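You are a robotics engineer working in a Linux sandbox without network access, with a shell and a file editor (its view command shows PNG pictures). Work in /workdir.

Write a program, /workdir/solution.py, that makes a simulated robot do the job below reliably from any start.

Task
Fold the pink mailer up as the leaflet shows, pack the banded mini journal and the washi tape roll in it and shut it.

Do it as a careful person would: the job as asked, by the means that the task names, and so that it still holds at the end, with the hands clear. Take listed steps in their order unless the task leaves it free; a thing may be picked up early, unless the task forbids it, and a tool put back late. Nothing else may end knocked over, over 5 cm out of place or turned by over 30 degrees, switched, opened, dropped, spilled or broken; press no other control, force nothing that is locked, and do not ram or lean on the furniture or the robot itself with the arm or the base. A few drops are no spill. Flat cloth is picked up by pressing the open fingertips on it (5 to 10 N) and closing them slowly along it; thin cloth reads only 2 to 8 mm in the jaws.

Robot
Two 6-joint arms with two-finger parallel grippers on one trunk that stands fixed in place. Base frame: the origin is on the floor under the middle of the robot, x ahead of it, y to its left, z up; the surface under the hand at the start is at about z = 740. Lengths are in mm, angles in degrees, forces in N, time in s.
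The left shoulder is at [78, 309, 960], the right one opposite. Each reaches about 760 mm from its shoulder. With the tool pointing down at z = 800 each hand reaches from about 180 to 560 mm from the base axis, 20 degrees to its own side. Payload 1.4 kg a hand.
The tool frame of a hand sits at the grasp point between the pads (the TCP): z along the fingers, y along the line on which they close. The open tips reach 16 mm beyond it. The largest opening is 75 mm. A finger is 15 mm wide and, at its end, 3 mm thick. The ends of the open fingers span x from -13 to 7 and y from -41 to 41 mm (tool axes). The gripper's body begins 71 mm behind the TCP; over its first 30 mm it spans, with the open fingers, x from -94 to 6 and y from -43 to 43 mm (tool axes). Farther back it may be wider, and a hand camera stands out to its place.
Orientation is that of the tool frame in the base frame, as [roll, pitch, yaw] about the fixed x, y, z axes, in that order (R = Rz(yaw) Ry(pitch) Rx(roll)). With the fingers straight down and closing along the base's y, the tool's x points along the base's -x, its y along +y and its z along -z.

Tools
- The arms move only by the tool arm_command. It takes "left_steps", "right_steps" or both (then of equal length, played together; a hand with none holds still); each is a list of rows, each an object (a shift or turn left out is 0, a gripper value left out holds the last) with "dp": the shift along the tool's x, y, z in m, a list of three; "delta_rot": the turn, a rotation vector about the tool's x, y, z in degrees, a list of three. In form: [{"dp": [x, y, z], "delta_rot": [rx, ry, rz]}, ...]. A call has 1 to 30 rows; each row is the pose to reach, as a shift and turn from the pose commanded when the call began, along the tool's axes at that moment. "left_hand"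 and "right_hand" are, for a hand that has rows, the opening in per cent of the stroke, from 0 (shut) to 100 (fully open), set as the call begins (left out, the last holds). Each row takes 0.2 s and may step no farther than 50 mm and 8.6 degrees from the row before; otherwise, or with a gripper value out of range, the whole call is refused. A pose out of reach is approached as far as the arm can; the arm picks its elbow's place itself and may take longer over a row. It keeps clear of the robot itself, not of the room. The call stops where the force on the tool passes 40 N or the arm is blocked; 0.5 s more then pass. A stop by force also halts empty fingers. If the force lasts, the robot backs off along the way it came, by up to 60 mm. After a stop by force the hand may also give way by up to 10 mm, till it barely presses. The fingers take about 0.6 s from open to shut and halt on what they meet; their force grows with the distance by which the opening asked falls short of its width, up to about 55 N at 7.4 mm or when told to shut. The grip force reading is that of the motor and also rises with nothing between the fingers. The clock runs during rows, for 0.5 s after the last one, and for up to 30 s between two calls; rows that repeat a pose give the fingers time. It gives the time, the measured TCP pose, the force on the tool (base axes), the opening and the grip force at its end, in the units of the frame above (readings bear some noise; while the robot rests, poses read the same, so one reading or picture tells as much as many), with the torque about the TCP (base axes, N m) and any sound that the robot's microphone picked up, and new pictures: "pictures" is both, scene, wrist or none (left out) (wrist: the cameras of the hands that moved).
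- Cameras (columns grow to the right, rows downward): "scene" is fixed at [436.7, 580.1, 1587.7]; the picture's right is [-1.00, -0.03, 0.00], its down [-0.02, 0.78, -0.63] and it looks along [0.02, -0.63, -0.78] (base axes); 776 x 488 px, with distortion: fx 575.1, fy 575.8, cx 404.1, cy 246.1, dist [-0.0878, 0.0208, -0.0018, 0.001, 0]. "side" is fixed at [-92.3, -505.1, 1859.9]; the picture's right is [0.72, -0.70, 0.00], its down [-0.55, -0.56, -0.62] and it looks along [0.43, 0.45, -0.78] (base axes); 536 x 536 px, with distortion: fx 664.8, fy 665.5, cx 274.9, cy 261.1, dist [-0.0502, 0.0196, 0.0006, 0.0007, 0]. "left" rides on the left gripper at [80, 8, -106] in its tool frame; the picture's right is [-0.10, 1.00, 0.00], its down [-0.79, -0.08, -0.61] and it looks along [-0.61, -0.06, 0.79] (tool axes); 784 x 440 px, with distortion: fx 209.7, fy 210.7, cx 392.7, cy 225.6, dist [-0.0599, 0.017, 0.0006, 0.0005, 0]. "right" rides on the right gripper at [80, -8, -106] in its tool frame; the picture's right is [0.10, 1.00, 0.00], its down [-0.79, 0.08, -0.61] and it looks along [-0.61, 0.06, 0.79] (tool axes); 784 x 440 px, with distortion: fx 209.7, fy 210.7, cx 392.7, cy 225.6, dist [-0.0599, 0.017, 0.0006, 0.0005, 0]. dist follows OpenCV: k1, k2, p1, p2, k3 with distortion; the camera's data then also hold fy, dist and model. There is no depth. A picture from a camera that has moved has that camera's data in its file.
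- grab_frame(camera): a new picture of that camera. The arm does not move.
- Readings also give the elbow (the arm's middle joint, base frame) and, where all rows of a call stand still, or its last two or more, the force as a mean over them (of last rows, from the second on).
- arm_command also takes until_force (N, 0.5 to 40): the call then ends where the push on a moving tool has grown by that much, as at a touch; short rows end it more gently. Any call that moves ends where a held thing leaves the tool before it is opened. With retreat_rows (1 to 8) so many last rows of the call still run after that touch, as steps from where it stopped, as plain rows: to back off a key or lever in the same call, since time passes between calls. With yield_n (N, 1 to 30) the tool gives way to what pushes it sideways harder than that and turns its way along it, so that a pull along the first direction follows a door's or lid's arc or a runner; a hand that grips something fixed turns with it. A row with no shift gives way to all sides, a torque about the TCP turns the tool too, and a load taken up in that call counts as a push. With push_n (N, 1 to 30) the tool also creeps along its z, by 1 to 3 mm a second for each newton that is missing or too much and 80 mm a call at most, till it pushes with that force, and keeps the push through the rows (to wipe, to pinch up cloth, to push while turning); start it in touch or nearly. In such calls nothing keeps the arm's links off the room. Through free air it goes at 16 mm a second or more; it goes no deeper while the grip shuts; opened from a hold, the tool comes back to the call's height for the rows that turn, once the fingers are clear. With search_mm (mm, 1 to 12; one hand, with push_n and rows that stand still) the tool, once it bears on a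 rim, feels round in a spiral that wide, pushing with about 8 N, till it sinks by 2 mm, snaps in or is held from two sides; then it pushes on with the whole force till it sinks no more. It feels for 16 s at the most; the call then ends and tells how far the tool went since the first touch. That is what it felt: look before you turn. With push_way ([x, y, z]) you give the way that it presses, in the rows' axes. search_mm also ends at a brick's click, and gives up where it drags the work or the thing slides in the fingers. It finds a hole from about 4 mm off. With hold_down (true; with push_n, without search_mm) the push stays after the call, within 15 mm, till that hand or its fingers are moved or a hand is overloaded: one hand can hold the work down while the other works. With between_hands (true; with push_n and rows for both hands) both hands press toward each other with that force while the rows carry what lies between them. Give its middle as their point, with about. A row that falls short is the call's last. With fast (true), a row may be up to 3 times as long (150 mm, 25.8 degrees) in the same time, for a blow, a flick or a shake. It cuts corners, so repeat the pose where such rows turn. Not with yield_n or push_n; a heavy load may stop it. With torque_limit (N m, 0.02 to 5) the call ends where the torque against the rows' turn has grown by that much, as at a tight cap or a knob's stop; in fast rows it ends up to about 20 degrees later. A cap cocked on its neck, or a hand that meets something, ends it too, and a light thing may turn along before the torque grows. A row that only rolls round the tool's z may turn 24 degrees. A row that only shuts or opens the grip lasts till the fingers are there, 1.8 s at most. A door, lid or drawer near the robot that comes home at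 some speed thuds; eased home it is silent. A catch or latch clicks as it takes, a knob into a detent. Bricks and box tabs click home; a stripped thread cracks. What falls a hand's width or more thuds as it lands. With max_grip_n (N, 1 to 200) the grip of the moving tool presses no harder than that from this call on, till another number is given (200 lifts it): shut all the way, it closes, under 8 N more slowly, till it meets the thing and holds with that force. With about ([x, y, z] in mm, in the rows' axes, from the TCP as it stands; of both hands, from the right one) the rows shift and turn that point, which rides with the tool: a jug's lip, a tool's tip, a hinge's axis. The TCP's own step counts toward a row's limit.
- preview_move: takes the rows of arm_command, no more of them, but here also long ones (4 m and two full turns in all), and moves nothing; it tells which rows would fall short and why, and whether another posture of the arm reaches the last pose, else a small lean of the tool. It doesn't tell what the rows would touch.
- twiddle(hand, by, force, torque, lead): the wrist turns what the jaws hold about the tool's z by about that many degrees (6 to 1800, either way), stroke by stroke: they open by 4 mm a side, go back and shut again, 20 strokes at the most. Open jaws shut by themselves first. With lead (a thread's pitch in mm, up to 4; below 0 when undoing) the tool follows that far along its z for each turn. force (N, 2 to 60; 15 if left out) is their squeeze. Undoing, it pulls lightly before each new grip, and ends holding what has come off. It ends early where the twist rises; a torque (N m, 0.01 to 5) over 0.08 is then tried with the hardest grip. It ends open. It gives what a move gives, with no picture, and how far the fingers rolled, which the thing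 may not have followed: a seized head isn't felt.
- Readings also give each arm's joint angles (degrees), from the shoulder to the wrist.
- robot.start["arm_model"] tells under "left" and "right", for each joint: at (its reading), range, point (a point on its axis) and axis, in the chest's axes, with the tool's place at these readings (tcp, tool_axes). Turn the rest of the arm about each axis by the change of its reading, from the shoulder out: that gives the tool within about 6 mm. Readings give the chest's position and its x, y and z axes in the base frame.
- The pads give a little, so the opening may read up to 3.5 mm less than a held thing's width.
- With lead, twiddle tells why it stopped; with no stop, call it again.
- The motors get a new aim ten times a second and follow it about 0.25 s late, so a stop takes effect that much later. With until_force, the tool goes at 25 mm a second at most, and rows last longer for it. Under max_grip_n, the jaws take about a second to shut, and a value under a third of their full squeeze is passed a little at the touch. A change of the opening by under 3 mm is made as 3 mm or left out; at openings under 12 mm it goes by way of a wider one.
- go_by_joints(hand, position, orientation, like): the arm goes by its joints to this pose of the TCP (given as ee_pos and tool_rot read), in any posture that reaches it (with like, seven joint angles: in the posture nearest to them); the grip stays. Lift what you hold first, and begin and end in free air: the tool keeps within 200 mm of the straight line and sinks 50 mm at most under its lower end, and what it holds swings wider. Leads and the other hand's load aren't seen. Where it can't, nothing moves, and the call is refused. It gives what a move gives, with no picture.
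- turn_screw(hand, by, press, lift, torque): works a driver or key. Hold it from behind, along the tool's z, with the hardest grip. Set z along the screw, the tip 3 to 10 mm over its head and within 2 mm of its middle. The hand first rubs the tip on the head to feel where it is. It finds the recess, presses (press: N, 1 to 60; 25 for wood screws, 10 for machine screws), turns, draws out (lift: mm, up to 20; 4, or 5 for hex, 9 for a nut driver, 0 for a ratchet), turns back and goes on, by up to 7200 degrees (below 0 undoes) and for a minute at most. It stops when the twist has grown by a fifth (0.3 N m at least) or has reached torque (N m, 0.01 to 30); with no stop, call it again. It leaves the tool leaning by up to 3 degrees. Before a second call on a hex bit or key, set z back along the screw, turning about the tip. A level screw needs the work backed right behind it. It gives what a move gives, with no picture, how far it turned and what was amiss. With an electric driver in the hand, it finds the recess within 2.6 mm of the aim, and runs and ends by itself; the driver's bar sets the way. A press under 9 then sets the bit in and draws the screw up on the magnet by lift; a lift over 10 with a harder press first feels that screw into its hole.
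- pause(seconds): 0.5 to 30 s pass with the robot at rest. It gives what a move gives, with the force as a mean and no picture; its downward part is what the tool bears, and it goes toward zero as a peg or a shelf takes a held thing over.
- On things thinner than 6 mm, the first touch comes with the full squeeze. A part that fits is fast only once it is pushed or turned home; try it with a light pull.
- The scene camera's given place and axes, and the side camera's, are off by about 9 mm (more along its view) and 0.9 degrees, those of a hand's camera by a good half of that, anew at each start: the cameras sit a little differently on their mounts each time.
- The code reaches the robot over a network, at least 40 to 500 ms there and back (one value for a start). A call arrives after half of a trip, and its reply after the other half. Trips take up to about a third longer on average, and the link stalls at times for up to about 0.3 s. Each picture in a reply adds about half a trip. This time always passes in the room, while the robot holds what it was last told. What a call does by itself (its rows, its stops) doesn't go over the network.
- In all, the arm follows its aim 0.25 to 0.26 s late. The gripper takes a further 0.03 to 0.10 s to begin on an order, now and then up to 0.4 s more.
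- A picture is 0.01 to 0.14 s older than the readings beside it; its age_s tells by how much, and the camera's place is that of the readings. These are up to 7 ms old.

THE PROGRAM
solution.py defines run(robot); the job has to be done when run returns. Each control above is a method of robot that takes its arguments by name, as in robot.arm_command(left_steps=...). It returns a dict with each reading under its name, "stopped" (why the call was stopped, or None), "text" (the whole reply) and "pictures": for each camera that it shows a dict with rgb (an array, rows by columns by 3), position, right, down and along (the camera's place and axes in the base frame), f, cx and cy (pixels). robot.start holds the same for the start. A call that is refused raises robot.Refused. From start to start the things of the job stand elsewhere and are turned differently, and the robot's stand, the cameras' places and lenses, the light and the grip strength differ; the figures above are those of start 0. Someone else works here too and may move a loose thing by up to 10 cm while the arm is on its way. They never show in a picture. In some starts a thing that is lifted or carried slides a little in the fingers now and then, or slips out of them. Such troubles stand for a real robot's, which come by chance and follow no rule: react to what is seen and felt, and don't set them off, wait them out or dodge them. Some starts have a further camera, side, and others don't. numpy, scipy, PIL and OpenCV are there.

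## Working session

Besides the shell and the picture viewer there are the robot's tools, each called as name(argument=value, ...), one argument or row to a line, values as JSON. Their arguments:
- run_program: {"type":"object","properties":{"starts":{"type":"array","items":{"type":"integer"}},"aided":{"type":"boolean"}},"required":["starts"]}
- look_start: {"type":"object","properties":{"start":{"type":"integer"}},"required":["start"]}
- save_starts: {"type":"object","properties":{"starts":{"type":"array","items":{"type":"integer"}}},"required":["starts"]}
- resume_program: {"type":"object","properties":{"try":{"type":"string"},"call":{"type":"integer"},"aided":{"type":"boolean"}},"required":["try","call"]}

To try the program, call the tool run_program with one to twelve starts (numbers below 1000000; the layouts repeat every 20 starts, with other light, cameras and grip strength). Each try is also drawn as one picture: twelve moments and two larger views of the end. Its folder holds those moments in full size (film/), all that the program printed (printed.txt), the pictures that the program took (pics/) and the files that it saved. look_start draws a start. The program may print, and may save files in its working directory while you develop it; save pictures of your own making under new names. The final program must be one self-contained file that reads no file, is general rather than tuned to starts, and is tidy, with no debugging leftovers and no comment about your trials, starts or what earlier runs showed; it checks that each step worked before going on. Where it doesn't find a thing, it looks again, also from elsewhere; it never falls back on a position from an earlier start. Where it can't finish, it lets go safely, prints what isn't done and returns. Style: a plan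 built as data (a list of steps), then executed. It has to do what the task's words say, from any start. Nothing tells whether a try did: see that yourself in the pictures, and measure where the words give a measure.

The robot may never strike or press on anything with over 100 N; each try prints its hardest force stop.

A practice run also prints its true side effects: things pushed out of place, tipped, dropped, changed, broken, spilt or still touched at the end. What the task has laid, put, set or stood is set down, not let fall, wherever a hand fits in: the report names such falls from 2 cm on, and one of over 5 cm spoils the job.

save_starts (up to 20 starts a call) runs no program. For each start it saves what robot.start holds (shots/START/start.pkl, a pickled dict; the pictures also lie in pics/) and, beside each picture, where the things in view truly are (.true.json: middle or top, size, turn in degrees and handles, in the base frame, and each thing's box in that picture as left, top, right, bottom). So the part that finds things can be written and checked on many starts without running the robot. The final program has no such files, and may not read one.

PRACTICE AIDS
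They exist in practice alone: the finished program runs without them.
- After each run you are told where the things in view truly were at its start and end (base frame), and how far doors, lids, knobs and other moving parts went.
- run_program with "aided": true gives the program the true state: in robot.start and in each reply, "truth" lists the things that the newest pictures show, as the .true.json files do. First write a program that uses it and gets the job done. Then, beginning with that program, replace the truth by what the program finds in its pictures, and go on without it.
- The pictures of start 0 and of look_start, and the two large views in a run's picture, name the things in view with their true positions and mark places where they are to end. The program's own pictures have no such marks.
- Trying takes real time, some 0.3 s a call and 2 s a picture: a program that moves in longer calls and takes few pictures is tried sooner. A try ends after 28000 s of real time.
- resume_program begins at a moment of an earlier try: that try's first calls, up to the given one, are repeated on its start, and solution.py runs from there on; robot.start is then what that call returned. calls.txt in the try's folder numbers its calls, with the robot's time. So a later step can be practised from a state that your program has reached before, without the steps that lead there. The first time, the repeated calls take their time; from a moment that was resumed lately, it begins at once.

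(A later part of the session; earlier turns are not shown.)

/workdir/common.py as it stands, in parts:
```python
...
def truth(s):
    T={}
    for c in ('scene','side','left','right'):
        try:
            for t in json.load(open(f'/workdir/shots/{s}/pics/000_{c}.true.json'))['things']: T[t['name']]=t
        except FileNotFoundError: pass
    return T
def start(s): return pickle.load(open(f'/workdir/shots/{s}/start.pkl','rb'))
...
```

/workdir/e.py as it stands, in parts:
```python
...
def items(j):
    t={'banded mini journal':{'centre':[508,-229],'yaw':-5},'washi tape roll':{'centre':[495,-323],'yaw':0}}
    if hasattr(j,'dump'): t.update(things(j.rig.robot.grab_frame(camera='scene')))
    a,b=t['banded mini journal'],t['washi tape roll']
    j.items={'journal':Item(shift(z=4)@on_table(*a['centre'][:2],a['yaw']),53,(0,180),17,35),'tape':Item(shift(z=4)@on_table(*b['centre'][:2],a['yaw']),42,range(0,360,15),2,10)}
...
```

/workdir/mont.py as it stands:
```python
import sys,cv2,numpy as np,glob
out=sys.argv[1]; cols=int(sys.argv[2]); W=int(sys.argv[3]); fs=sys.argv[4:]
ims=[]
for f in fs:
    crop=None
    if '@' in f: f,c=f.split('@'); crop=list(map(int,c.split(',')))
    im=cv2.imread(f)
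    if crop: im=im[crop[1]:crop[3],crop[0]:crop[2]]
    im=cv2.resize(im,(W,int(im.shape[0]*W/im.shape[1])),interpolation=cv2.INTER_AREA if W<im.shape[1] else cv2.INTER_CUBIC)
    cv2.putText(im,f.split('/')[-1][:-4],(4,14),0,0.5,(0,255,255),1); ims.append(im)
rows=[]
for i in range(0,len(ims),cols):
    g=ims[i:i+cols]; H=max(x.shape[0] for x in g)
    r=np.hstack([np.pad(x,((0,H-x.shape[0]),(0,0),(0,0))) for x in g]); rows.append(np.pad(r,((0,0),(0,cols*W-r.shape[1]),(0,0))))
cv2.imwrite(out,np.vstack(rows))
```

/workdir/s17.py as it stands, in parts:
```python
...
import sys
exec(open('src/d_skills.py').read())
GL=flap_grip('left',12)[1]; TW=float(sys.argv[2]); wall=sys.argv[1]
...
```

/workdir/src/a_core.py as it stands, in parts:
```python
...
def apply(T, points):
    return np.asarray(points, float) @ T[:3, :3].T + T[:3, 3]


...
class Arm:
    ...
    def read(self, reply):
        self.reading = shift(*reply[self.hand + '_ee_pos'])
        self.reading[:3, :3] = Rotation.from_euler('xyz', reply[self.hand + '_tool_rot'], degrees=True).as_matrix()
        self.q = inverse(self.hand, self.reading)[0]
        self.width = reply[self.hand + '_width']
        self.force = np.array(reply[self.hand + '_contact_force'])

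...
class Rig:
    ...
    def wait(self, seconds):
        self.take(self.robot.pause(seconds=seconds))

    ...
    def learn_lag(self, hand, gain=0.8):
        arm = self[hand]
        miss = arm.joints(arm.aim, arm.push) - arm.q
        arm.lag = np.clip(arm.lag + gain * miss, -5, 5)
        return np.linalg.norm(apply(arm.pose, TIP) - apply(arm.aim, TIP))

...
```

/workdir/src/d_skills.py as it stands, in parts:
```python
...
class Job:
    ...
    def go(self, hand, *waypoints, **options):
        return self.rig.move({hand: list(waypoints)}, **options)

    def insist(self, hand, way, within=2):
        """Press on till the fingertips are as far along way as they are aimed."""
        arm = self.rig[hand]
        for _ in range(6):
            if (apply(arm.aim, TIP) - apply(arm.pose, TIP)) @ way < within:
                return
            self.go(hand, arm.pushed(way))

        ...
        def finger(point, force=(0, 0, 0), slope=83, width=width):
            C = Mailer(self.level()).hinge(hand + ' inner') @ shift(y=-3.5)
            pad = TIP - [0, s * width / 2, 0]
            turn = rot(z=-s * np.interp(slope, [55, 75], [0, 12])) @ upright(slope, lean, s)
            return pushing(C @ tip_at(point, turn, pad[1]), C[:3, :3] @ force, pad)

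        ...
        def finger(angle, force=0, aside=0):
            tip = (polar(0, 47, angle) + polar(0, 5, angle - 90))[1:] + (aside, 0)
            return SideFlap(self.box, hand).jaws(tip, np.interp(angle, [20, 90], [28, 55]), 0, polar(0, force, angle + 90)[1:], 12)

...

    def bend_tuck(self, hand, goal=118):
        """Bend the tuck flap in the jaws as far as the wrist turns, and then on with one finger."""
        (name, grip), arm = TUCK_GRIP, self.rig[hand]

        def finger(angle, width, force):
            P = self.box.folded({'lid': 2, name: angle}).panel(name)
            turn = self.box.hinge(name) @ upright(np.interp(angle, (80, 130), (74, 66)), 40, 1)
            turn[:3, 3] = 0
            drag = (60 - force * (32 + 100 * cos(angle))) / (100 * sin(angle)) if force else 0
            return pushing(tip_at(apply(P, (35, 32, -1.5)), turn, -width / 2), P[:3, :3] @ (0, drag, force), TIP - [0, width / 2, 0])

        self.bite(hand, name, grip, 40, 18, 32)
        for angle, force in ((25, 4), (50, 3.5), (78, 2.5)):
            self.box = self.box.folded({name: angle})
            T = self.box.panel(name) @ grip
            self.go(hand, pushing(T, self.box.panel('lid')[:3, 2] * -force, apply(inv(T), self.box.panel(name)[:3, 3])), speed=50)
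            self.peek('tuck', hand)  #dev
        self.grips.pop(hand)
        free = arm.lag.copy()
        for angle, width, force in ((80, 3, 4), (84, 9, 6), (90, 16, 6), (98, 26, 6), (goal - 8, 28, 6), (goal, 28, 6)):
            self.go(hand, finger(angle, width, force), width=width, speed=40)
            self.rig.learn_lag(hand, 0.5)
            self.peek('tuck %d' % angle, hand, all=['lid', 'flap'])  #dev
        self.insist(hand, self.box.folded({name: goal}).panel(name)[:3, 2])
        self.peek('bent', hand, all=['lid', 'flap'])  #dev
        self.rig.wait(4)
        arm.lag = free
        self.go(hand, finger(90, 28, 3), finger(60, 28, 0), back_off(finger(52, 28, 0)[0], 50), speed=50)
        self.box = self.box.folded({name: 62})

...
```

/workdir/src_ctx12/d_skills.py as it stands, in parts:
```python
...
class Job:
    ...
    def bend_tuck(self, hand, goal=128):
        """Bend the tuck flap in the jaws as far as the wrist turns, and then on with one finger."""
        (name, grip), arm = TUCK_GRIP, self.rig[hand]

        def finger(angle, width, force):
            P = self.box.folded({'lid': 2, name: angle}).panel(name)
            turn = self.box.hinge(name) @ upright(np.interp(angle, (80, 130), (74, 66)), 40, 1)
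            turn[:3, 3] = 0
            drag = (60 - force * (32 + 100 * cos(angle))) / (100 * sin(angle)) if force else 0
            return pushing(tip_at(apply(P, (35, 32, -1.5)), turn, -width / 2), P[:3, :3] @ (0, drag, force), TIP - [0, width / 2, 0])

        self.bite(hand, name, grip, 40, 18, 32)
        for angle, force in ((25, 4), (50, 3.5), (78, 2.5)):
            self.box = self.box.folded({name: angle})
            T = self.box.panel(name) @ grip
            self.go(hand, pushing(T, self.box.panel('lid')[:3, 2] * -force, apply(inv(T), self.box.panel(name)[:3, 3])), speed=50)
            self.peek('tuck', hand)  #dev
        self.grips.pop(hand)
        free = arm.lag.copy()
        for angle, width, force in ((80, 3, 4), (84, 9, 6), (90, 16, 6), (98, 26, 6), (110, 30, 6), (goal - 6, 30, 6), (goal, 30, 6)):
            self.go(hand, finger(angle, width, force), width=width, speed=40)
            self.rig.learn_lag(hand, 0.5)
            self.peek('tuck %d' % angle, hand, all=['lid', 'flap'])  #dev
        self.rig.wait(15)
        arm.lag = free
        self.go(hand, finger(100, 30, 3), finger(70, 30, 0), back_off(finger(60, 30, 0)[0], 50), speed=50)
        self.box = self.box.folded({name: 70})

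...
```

```bash
cd /workdir; python3 - <<'E'
s=open('src/d_skills.py').read()
s=s.replace("""            self.go(hand, finger(angle, width, force), width=width, speed=40)
            self.rig.learn_lag(hand, 0.5)
""","""            self.go(hand, finger(angle, width, force), width=width, speed=40)
""").replace("((80, 3, 4), (84, 9, 6), (90, 16, 6), (98, 26, 6), (goal - 8, 28, 6), (goal, 28, 6))","((80, 3, 4), (84, 9, 6), (90, 16, 6), (98, 26, 5.5), (goal, 28, 5))")
s=s.replace("""        self.grips.pop(hand)
        free = arm.lag.copy()
""","        self.grips.pop(hand)\n").replace("""        self.rig.wait(4)
        arm.lag = free
""","        self.rig.wait(4)\n").replace("{name: 62})","{name: 70})").replace("def bend_tuck(self, hand, goal=118)","def bend_tuck(self, hand, goal=122)").replace("for _ in range(6):\n            if (apply(arm.aim","for _ in range(8):\n            if (apply(arm.aim")
open('src/d_skills.py','w').write(s)
E
cat src/c_vision.py; cat c5.py vlib.py; cat common.py
```

```text
# ---------------------------------------------------------------- seeing the mailer

NAMES = list(PANELS)
FACE = 1.5
GRID = np.array([100, 60])


def panel_masks():
    masks = np.zeros((len(NAMES), 170, 201), np.uint8)
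    for mask, name in zip(masks, NAMES):
        cv2.fillPoly(mask, [np.round((CORNERS[name][:, :2] + GRID) * 16).astype(np.int32)], 1, shift=4)
    return masks > 0


def rim_samples(step=5.0):
    """Points along each panel's outline: panel, place, outward direction, and the crease that lies there or -1."""
    flat, rows = Mailer(np.eye(4)).panels(), []
    for k, name in enumerate(NAMES):
        outline = CORNERS[name][:, :2]
        sense = np.sign(cv2.contourArea(outline.astype(np.float32), True))
        kin = [(other, other) for other in CREASES if PANELS[other][0] == name] + [(PANELS[name][0], name)] * (k > 0)
        for a, b in zip(outline, np.roll(outline, -1, 0)):
            length = np.linalg.norm(b - a)
            out = sense * np.array([b[1] - a[1], a[0] - b[0], 0]) / length
            for share in (np.arange(int(length / step) - 1) + 1) / max(1, int(length / step)):
                point, fold = np.r_[a + (b - a) * share, 0], -1
                for other, owner in kin:
                    beyond = apply(inv(flat[other]) @ flat[name], point + 0.5 * out)[:2]
                    if cv2.pointPolygonTest(CORNERS[other][:, :2].astype(np.float32), tuple(map(float, beyond)), False) > 0:
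                        fold = NAMES.index(owner)
                rows.append((k, point, out, fold))
    return [np.array(column) for column in zip(*rows)]


def lineage():
    """[panel, crease] is True where the panel turns with that crease."""
    table = np.eye(len(NAMES), dtype=bool)
    for k, name in enumerate(NAMES[1:], 1):
        table[k] |= table[NAMES.index(PANELS[name][0])]
    return table[:, 1:]


MASKS, CARRIED = panel_masks(), lineage()
RIM_PANEL, RIM_POINT, RIM_OUT, RIM_FOLD = rim_samples()


def unit(v):
    return v / np.linalg.norm(v, axis=-1, keepdims=True)


def given_pose(picture):
    T = shift(*picture['position'])
    T[:3, :3] = Rotation.from_matrix(np.array([picture[axis] for axis in ('right', 'down', 'along')]).T).as_matrix()
    return T


class View:
    """A picture, where it was taken from and how surely (a covariance), and the balls of the robot that hide things."""

    def __init__(self, picture, pose, doubt, balls):
        self.picture, self.pose, self.doubt, self.balls = picture, pose, doubt, balls
        logs = cv2.GaussianBlur(np.log(picture['rgb'].astype(np.float32) + 8), (0, 0), 0.7)
        self.tones = np.dstack([logs @ np.float32([0.6, -1, 0.4]), logs.mean(2)])
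        self.size = np.array(logs.shape[1::-1])

    def project(self, points):
        local = (points - self.pose[:3, 3]) @ self.pose[:3, :3]
        x, y = np.moveaxis(local[..., :2] / np.maximum(local[..., 2:], 1), -1, 0)
        (k1, k2, p1, p2, k3), r, p = self.picture['dist'], np.minimum(x * x + y * y, 7), self.picture
        grow = 1 + r * (k1 + r * (k2 + r * k3))
        return np.stack([p['f'] * (x * grow + 2 * p1 * x * y + p2 * (r + 2 * x * x)) + p['cx'],
                         p['fy'] * (y * grow + p1 * (r + 2 * y * y) + 2 * p2 * x * y) + p['cy']], -1)

    def sample(self, pixels):
        flat = pixels.reshape(len(pixels), -1, 2).astype(np.float32)
        return cv2.remap(self.tones, flat, None, cv2.INTER_LINEAR, borderMode=cv2.BORDER_REPLICATE).reshape(pixels.shape)

    def shows(self, points):
        """Which points lie in the picture and are not behind the robot."""
        pixels, rays, middles = self.project(points), points - self.pose[:3, 3], self.balls[:, :3] - self.pose[:3, 3]
        along = unit(rays) @ middles.T
        near = np.sum(middles ** 2, 1) - along ** 2 < self.balls[:, 3] ** 2
        blocked = near & (along > 0) & (along < np.linalg.norm(rays, axis=1)[:, None] + 15)
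        return (pixels > 5).all(1) & (pixels < self.size - 6).all(1) & (rays @ self.pose[:3, 2] > 25) & ~blocked.any(1)

    def cast(self, frames, points):
        """How far before each point [panel, point] the line of sight meets a panel; -inf where it doesn't."""
        origin = np.einsum('kji,kj->ki', frames[:, :3, :3], self.pose[:3, 3] - frames[:, :3, 3])[:, None]
        rays = points - self.pose[:3, 3]
        local = rays @ frames[:, :3, :3]
        share = (FACE * np.sign(origin[..., 2]) - origin[..., 2]) / (local[..., 2] + 1e-9)
        cell = np.clip(origin[..., :2] + local[..., :2] * share[..., None] + GRID + 0.5, 0, [200, 169]).astype(int)
        met = MASKS[np.arange(len(frames))[:, None], cell[..., 1], cell[..., 0]] & (share > 0)
        return np.where(met, (1 - share) * np.linalg.norm(rays, axis=1), -np.inf)

    def edges(self, box):
        """The edges that the mailer should show: rim samples, their places, pixels and normals, and which are its outline."""
        frames = frames_of(box)
        R, origin = frames[RIM_PANEL, :3, :3], frames[RIM_PANEL, :3, 3]
        side = np.sign(np.sum((self.pose[:3, 3] - origin) * R[..., 2], 1))
        bend = np.array([0] + [box.angles[name] for name in CREASES] + [0])[RIM_FOLD] * side
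        local = RIM_POINT - RIM_OUT * FACE * np.tan(np.radians(np.clip(bend, 0, 130) / 2))[:, None]
        points = origin + np.einsum('nij,nj->ni', R, local) + R[..., 2] * (FACE * side)[:, None]
        sight = points - self.pose[:3, 3]
        facing = -side * np.sum(unit(sight) * R[..., 2], 1)
        index = np.flatnonzero((facing > 0.15) & ((RIM_FOLD < 0) | (np.abs(bend) > 25)))
        index = index[self.shows(points[index])]
        points, sight, R = points[index], sight[index], R[index]
        out = np.einsum('nij,nj->ni', R, RIM_OUT[index])
        along = np.cross(out, R[..., 2])
        across = unit(np.cross(along, sight))
        across *= np.sign(np.sum(across * out, 1))[:, None] * np.linalg.norm(sight, axis=1)[:, None] / self.picture['f']
        inside, outside = (self.cast(frames, points + across * k) for k in (-2, 3))
        own = RIM_PANEL[index], np.arange(len(index))
        hidden = inside.max(0) > inside[own] + 0.5
        outside[own] = -np.inf
        behind = outside.argmax(0)
        backed = np.isfinite(outside.max(0))
        level = np.abs(np.sum(frames[behind, :3, 2] * R[..., 2], 1)) > 0.93
        covered = (outside.max(0) > 4) & (RIM_FOLD[index] < 0)
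        keep = ~hidden & ~covered & ~(backed & level & (outside.max(0) > -12))
        pixels = self.project(points)
        normals = unit(self.project(points + along) - pixels) @ [[0, 1], [-1, 0]]
        normals *= np.sign(np.sum(normals * (self.project(points + across) - pixels), 1))[:, None]
        return index[keep], points[keep], pixels[keep], normals[keep], ~backed[keep]

    def match(self, pixels, normals, outline, reach):
        """Search across each edge for the picture's own: how far out it lies, and how clear it is."""
        if not len(pixels):
            return np.zeros(0), np.zeros(0)
        steps = np.arange(-reach - 2.5, reach + 2.6, 0.5)
        line = pixels[:, None] + steps[:, None] * normals[:, None]
        aside = (normals @ [[0, 1.5], [-1.5, 0]])[:, None]
        tones = sum(self.sample(line + k * aside) for k in (-1, 0, 1)) / 3
        fall, offsets = tones[:, 2:-8] - tones[:, 8:-2], steps[5:-5]
        pink = np.clip((tones[:, :-10, 0] - self.plain) / 0.12, 0, 1)
        clear = np.where(outline[:, None], fall[..., 0] / 0.2, np.abs(fall[..., 1]) / 0.3 + fall[..., 0] / 0.3) * pink
        rows, best = np.arange(len(pixels)), np.argmax(np.tanh(clear) * (1 - 0.5 * (offsets / reach) ** 2), 1)
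        for _ in range(3):
            best = np.clip(best + np.argmax([clear[rows, np.clip(best + k, 0, len(offsets) - 1)] for k in (-1, 0, 1)], 0) - 1, 1, len(offsets) - 2)
        a, b, c = (clear[rows, best + k] for k in (-1, 0, 1))
        peak = offsets[best] + np.clip(0.25 * (a - c) / np.minimum(a - 2 * b + c, -1e-6), -0.5, 0.5)
        return peak, np.clip((b - 0.25) / 0.4, 0, 1)

    @property
    def plain(self):
        """The pinkness of what is not pink."""
        return np.median(self.tones[::8, ::8, 0][self.tones[::8, ::8, 1] > 4.3]) + 0.06


def frames_of(box):
    frames = box.panels()
    return np.array([frames[name] for name in NAMES])


def fit(box, views, doubt, reaches=(16, 8, 4, 3)):
    """Move the mailer, its creases and the cameras onto the edges in the pictures.
    doubt is how far the mailer's six freedoms and its creases may be off. Gives the mailer and the covariance."""
    count = len(doubt)
    prior = inv(block_diag(np.diag(np.square(doubt)), *[view.doubt for view in views]))
    x, given, starts = np.zeros(len(prior)), box, [view.pose for view in views]
    for reach in reaches:
        seen = []
        for view in views:
            index, points, pixels, normals, outline = view.edges(box)
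            offsets, clear = view.match(pixels, normals, outline, reach)
            frames = frames_of(box)[RIM_PANEL[index]]
            local = np.einsum('nji,nj->ni', frames[:, :3, :3], points - frames[:, :3, 3])
            seen.append((RIM_PANEL[index], local, pixels + offsets[:, None] * normals, normals, clear * np.where(outline, 1, 0.35)))
        for scale in np.array([0.6, 0.35, 0.2]) * reach + 0.3:
            frames, A, b = frames_of(box), prior.copy(), -prior @ x
            for k, (view, (panel, local, found, normals, weight)) in enumerate(zip(views, seen)):
                points = np.einsum('nij,nj->ni', frames[panel, :3, :3], local) + frames[panel, :3, 3]
                pixels = view.project(points)
                miss = np.sum((found - pixels) * normals, 1)
                pull = np.sum((view.project(points + 0.1 * np.eye(3)[:, None]) - pixels) * normals, 2).T * 10
                J = np.zeros((len(miss), len(x)))
                J[:, :6] = np.c_[pull, np.radians(np.cross(points - box.frame[:3, 3], pull))]
                levers = np.cross(points[:, None] - frames[1:, :3, 3], pull[:, None])
                J[:, 6:count] = np.radians(np.sum(levers * frames[1:, :3, 0], 2)) * CARRIED[panel]
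                J[:, count + 6 * k:][:, :6] = -np.c_[pull, np.radians(np.cross(points - view.pose[:3, 3], pull))]
                weight = weight / (1 + (miss / scale) ** 2) ** 2 / max(2.0, reach / 2) ** 2
                A += J.T @ (J * weight[:, None])
                b += J.T @ (weight * miss)
            x = x + np.linalg.solve(A, b)
            box = Mailer(nudged(given.frame, x[:6]), {name: given.angles[name] + d for name, d in zip(CREASES, x[6:])})
            for view, start, step in zip(views, starts, x[count:].reshape(-1, 6)):
                view.pose = nudged(start, step)
    return box, inv(A)
from vlib import *
DOUBT=np.r_[12,6,6,.7,1,.7, 1,1,1,3,1.5,2.5, 4,4,6,.5,.5,.5]
class A(Arm):
    def __init__(s,h): s.hand=h
def cal(h,d):
    arm=A(h); eye=inv(d[0]['reading'])@d[0]['given']; W=[np.linalg.cholesky(inv(x['cov']+np.diag([.4]*3+[.1]*3)**2)).T for x in d]
    def res(v):
        arm.calibrate(v*DOUBT); return np.r_[np.concatenate([w@gap(arm.place(x['q'])@arm.mount@eye,x['true']) for x,w in zip(d,W)]),v]
    f=least_squares(res,np.zeros(18),loss='soft_l1',f_scale=2); arm.calibrate(f.x*DOUBT); return arm,eye
rng=np.random.default_rng(0)
for s in (0,13):
    D,_=pickle.load(open('cal%d.pkl'%s,'rb')); E={}
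    for h in HANDS:
        d=[x for x in D if x['hand']==h and x['good']/x['n']>0.85]; arm,eye=cal(h,d); E[h]=arm.errors
        r=np.array([apply(x['true']@inv(arm.mount@eye),TIP)-apply(arm.place(x['q']),TIP) for x in d])
        print(s,h,arm.errors,'rms',r.std(0),'read-true tip rms',np.sqrt(np.mean([(apply(arm.place(x['q']),TIP)-apply(x['reading'],TIP))**2 for x in d],0)))
        for n in (6,10,16):
            e=[]
            for k in range(5):
                b,_=cal(h,[d[i] for i in rng.choice(len(d),n,replace=False)]); e+=[np.r_[apply(b.place(x['q']),TIP)-apply(arm.place(x['q']),TIP),apply(b.mount,TIP)-apply(arm.mount,TIP)] for x in d]
            print('   n',n,np.sqrt(np.mean(np.square(e),0)))
    pickle.dump(E,open('err%d.pkl'%s,'wb'))
import pickle,json,glob,time,sys
for _f in ('a_core','b_model','c_vision'): exec(open('/workdir/src/%s.py'%_f).read())
np.set_printoptions(precision=2, suppress=True, linewidth=200)
def draw(view,box,scale=2,reach=4):
    im=cv2.resize(view.picture['rgb'][...,::-1].copy(),None,fx=scale,fy=scale,interpolation=cv2.INTER_CUBIC)
    i,P,uv,n,o=view.edges(box); off,cl=view.match(uv,n,o,reach)
    for p,a,b,c in zip(uv,o,off,cl):
        good=c>0.3 and abs(b)<1.5
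        cv2.circle(im,tuple(np.round((p+.5)*scale-.5).astype(int).tolist()),2 if scale>1 else 1,((0,200,0) if a else (255,160,0)) if good else ((0,0,255) if a else (0,220,255)),-1)
    return im,uv
def crop(im,uv,scale=2,m=25):
    lo=np.maximum(uv.min(0)-m,0)*scale; hi=(uv.max(0)+m)*scale; return im[int(lo[1]):int(hi[1]),int(lo[0]):int(hi[0])]
def sheet(ims,path,W=1560):
    rows=[[]]
    for im in ims:
        if sum(i.shape[1] for i in rows[-1])+im.shape[1]>W and rows[-1]: rows.append([])
        rows[-1].append(im)
    out=[]
    for r in rows:
        H=max(i.shape[0] for i in r); x=np.hstack([np.pad(i,((0,H-i.shape[0]),(0,4),(0,0))) for i in r])[:,:W]; out.append(np.pad(x,((0,4),(0,W-x.shape[1]),(0,0))))
    cv2.imwrite(path,np.vstack(out))
def own_balls(T,w,m=7):
    b=hand_shape(w); b=b[b[:,0]<10]; b[:,:3]=apply(T,b[:,:3]); b[:,3]+=m; return b
import json,pickle,numpy as np,cv2
def truth(s):
    T={}
    for c in ('scene','side','left','right'):
        try:
            for t in json.load(open(f'/workdir/shots/{s}/pics/000_{c}.true.json'))['things']: T[t['name']]=t
        except FileNotFoundError: pass
    return T
def start(s): return pickle.load(open(f'/workdir/shots/{s}/start.pkl','rb'))
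def project(p,P):
    P=np.asarray(P,float); d=P-np.asarray(p['position'])
    z=d@np.asarray(p['along']); x=d@np.asarray(p['right'])/z; y=d@np.asarray(p['down'])/z
    k1,k2,p1,p2,k3=p['dist']; r2=x*x+y*y; g=1+k1*r2+k2*r2*r2+k3*r2**3
    xd=x*g+2*p1*x*y+p2*(r2+2*x*x); yd=y*g+p1*(r2+2*y*y)+2*p2*x*y
    return np.stack([p['f']*xd+p['cx'],p['fy']*yd+p['cy']],-1)
```

```bash
cd /workdir && cat c4.py; cat e27.py 2>/dev/null | head -5; grep -l "cal" e*.py | head; cat lay.py | head -40
```

```text
from c2 import *
def fk2(hand,q,dp):
    s=-SIDE[hand]; axes=np.array([[0,0,-s],[0,1,0],[0,1,0],[0,1,0],[s,0,0],[0,0,s]],float); T=np.eye(4)
    for pivot,axis,angle,d in zip(PIVOTS+[0,300*s,0],axes,q-JOINT_REST,dp):
        T=T@shift(*pivot+d)@rot(*axis*angle)@shift(*-pivot)
    return T@shift(*TCP_AT_REST+[0,300*s,0])@DOWN
for s in (0,13):
  D,_=pickle.load(open('cal%d.pkl'%s,'rb'))
  for h in HANDS:
    d=[x for x in D if x['hand']==h and x['good']/x['n']>0.85]
    G=[grav(h,x['q']) for x in d]; eye=inv(d[0]['reading'])@d[0]['given']
    dq=np.array([inverse(h,x['command'])[0]-x['q'] for x in d])
    for mode in ('off base tilt','off base tilt comp','off base tilt back'):
      def res(v,pr=True):
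        out=[]; raw=[]
        for x,g,e in zip(d,G,dq):
            q=x['q']+v[:6]; dp=np.zeros((6,3))
            if 'comp' in mode: q=q+v[6:12]*g
            if 'back' in mode: q=q+v[18:24]*np.tanh(g/0.05)
            if 'trk' in mode: q=q+v[24:30]*np.sign(e-np.median(dq,0))
            if 'base' in mode: dp[0]=v[30:33]*3
            if 'sin' in mode: q=q+v[30:36]*sin(x['q'])+v[36:42]*cos(x['q'])
            if 'scale' in mode: q=q+v[30:36]*(x['q']-JOINT_REST)/50
            T=fk2(h,q,dp)
            if 'tilt' in mode: T=shift(0,0,960)@rot(v[33],v[34],0)@shift(0,0,-960)@T
            C=T@eye@shift(*v[12:15])@rot(*v[15:18])
            r=gap(C,x['true']); out.append(np.linalg.cholesky(inv(x['cov']+np.diag([.5]*3+[.1]*3)**2)).T@r)
            Tt=x['true']@inv(eye@shift(*v[12:15])@rot(*v[15:18])); raw.append(np.r_[apply(Tt,TIP)-apply(T,TIP),r[3:]])
        return np.r_[np.concatenate(out),v[:6]/3,v[6:12]/2,v[12:15]/5,v[15:18]/1,v[18:]/2] if pr else np.array(raw)
      f=least_squares(res,np.zeros(42),loss='soft_l1'); r=res(f.x,False)
      print(s,h,mode,len(d),'cost %.0f'%f.cost,'rms',np.sqrt((r**2).mean(0)),'x',f.x[30:][np.abs(f.x[30:])>1e-3])
      if 1: print('      off',f.x[:6],'comp',f.x[6:12],'he',f.x[12:18],'b',f.x[18:24],'t',f.x[24:30])
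exec(open('/workdir/e26.py').read())
def s_hold(j):
    j.let_go('left'); j.look(); j.hold('left',-30,-21,45,35,force=17,brace=(3,0))
def s_rfe(j): j.poke_ear('right','front',goal=135)
def s_rbe(j): j.poke_ear('right','back',goal=146)
e24.py
from common import *
exec(open('lib0.py').read())
S=0.36; xs=np.arange(800,0,-1/S); ys=np.arange(600,-480,-1/S); Y,X=np.meshgrid(ys,xs); out=[]
for s in range(20):
    T=truth(s); d=start(s); p=d['pictures']['side' if s not in (10,13) else 'scene']
    uv=project(p,np.stack([X,Y,X*0+741],-1)).astype(np.float32); im=cv2.remap(p['rgb'],uv[...,0],uv[...,1],cv2.INTER_LINEAR)[...,::-1].copy()
    px=lambda x,y:(int((600-y)*S),int((800-x)*S))
    for y in (300,-300): cv2.circle(im,px(60,y),4,(0,0,255),-1); cv2.circle(im,px(60,y),int(534*S),(0,0,255),1)
    cv2.putText(im,str(s),(5,20),0,0.6,(255,0,0),2); out.append(im)
    m=T['pink mailer']; M=np.linalg.inv(pose(m['centre'],rv([0,0,m['yaw']])))
    j=np.array(T['banded mini journal']['centre']); t=np.array(T['washi tape roll']['centre']); u=(j-t)/np.linalg.norm(j-t); v=np.array([-u[1],u[0],0]); c=j-40*u
    C=np.array([(M@np.r_[c+a*90*u+b*50*v,1])[:2] for a in (-1,1) for b in (-1,1)]); print(s,m['centre'][:2],m['yaw'],'board minX',C[C[:,0].argmin()].round(),'centre',(M@np.r_[c,1])[:2].round())
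cv2.imwrite('v/m.png',np.vstack([np.hstack(out[i:i+4]) for i in range(0,20,4)]))
```

```bash
cd /workdir && python3 lay.py | head -3; python3 -c "
from common import *
for s in range(20):
    T=truth(s); print(s,{k[:6]:(np.round(v['centre'][:2]).astype(int).tolist(),round(v['yaw'])) for k,v in T.items() if 'mailer ' not in k and 'yaw' in v}, list(start(s)['pictures']))
print(T['order board'])"
```

```text
0 [390.0, 70.0] -108.0 board minX [190. 245.] centre [287. 212.]
1 [373.0, 236.0] -127.0 board minX [201. 346.] centre [260. 262.]
2 [291.0, 130.0] -55.0 board minX [ 119. -182.] centre [ 220. -200.]
0 {'pink m': ([390, 70], -108), 'banded': ([508, -229], -5), 'washi ': ([495, -323], 171), 'order ': ([503, -269], -9)} ['scene', 'right', 'left', 'side']
1 {'pink m': ([373, 236], -127), 'banded': ([391, -109], 63), 'washi ': ([473, -158], -121)} ['scene', 'right', 'left', 'side']
2 {'pink m': ([291, 130], -55), 'banded': ([221, -142], 58), 'washi ': ([298, -198], -126)} ['scene', 'right', 'left', 'side']
3 {'pink m': ([379, -17], -102), 'banded': ([346, -327], 100), 'washi ': ([440, -317], -84), 'order ': ([386, -323], 96)} ['scene', 'right', 'left', 'side']
4 {'pink m': ([291, 92], -105), 'banded': ([354, -211], 8), 'washi ': ([361, -305], -176)} ['scene', 'right', 'left', 'side']
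5 {'pink m': ([305, 217], -126), 'banded': ([369, -140], -81), 'washi ': ([275, -148], 95)} ['scene', 'right', 'left', 'side']
6 {'pink m': ([235, 214], -99), 'banded': ([289, -144], 150), 'washi ': ([342, -66], -34)} ['scene', 'right', 'left', 'side']
7 {'pink m': ([325, 184], -60), 'banded': ([488, -197], 176), 'washi ': ([501, -103], -8)} ['scene', 'right', 'left', 'side']
8 {'pink m': ([328, 178], -75), 'banded': ([370, -188], 176), 'washi ': ([383, -94], -8), 'order ': ([376, -148], 172)} ['scene', 'right', 'left', 'side']
9 {'pink m': ([312, 171], -74), 'banded': ([383, -154], 143), 'washi ': ([445, -81], -41)} ['scene', 'right', 'left', 'side']
10 {'pink m': ([364, 108], -19), 'banded': ([519, -88], 65), 'washi ': ([603, -133], -119)} ['scene', 'right', 'left', 'side']
11 {'pink m': ([382, 48], -107), 'banded': ([411, -214], -72), 'washi ': ([319, -238], 104), 'order ': ([373, -224], -76)} ['scene', 'right', 'left', 'side']
12 {'pink m': ([401, 212], -120), 'banded': ([343, -159], 146), 'washi ': ([400, -84], -38)} ['scene', 'right', 'left', 'side']
13 {'pink m': ([341, 152], -84), 'banded': ([378, -201], -91), 'washi ': ([283, -193], 85), 'order ': ([338, -198], -95)} ['scene', 'right', 'left', 'side']
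14 {'pink m': ([407, 151], -72), 'banded': ([505, -134], 132), 'washi ': ([580, -75], -52), 'order ': ([536, -109], 128)} ['scene', 'right', 'left', 'side']
15 {'pink m': ([297, 228], -97), 'banded': ([347, -95], -21), 'washi ': ([307, -181], 155), 'order ': ([331, -131], -25)} ['scene', 'right', 'left', 'side']
16 {'pink m': ([428, 204], -94), 'banded': ([411, -140], -138), 'washi ': ([353, -65], 38), 'order ': ([386, -109], -142)} ['scene', 'right', 'left', 'side']
17 {'pink m': ([381, 169], -66), 'banded': ([385, -198], -177), 'washi ': ([386, -103], -1), 'order ': ([385, -158], 179)} ['scene', 'right', 'left', 'side']
18 {'pink m': ([335, 160], -117), 'banded': ([419, -138], 116), 'washi ': ([507, -102], -68), 'order ': ([456, -123], 112)} ['scene', 'right', 'left', 'side']
19 {'pink m': ([260, 226], -88), 'banded': ([219, -68], 83), 'washi ': ([312, -86], -101), 'order ': ([258, -75], 79)} ['scene', 'right', 'left', 'side']
{'name': 'order board', 'centre': [258.0, -75.0, 742.0], 'size': [100.0, 180.0, 4.0], 'yaw': 79.0, 'tilt': 0, 'foot_top_z': [740.0, 744.0], 'box': [318, 24, 421, 186]}
```

View /workdir/v/m.png

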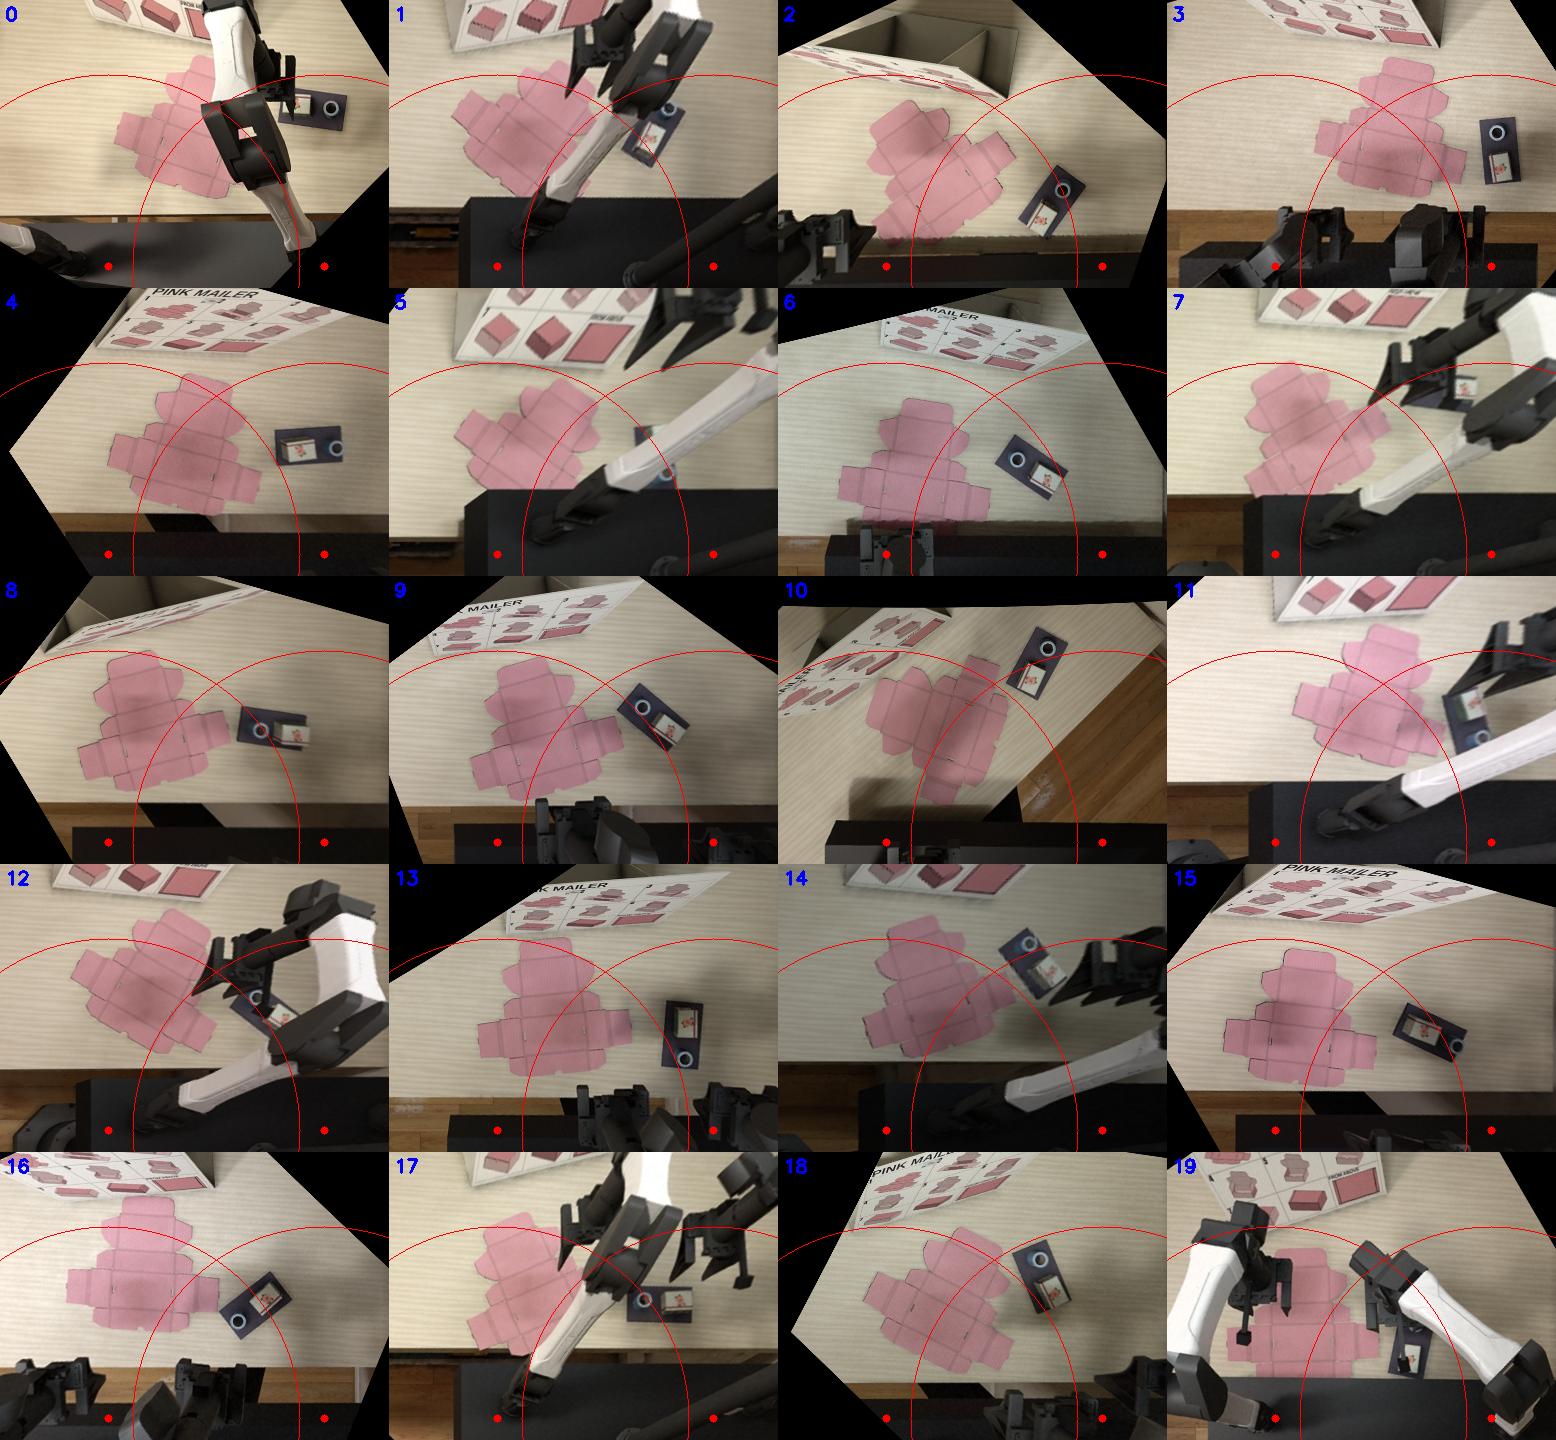

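```bash
cd /workdir && python3 mont.py v/m.png 2 776 shots/2/pics/000_scene.png shots/5/pics/000_scene.png shots/10/pics/000_scene.png shots/19/pics/000_scene.png
```

```text
(no output)
```

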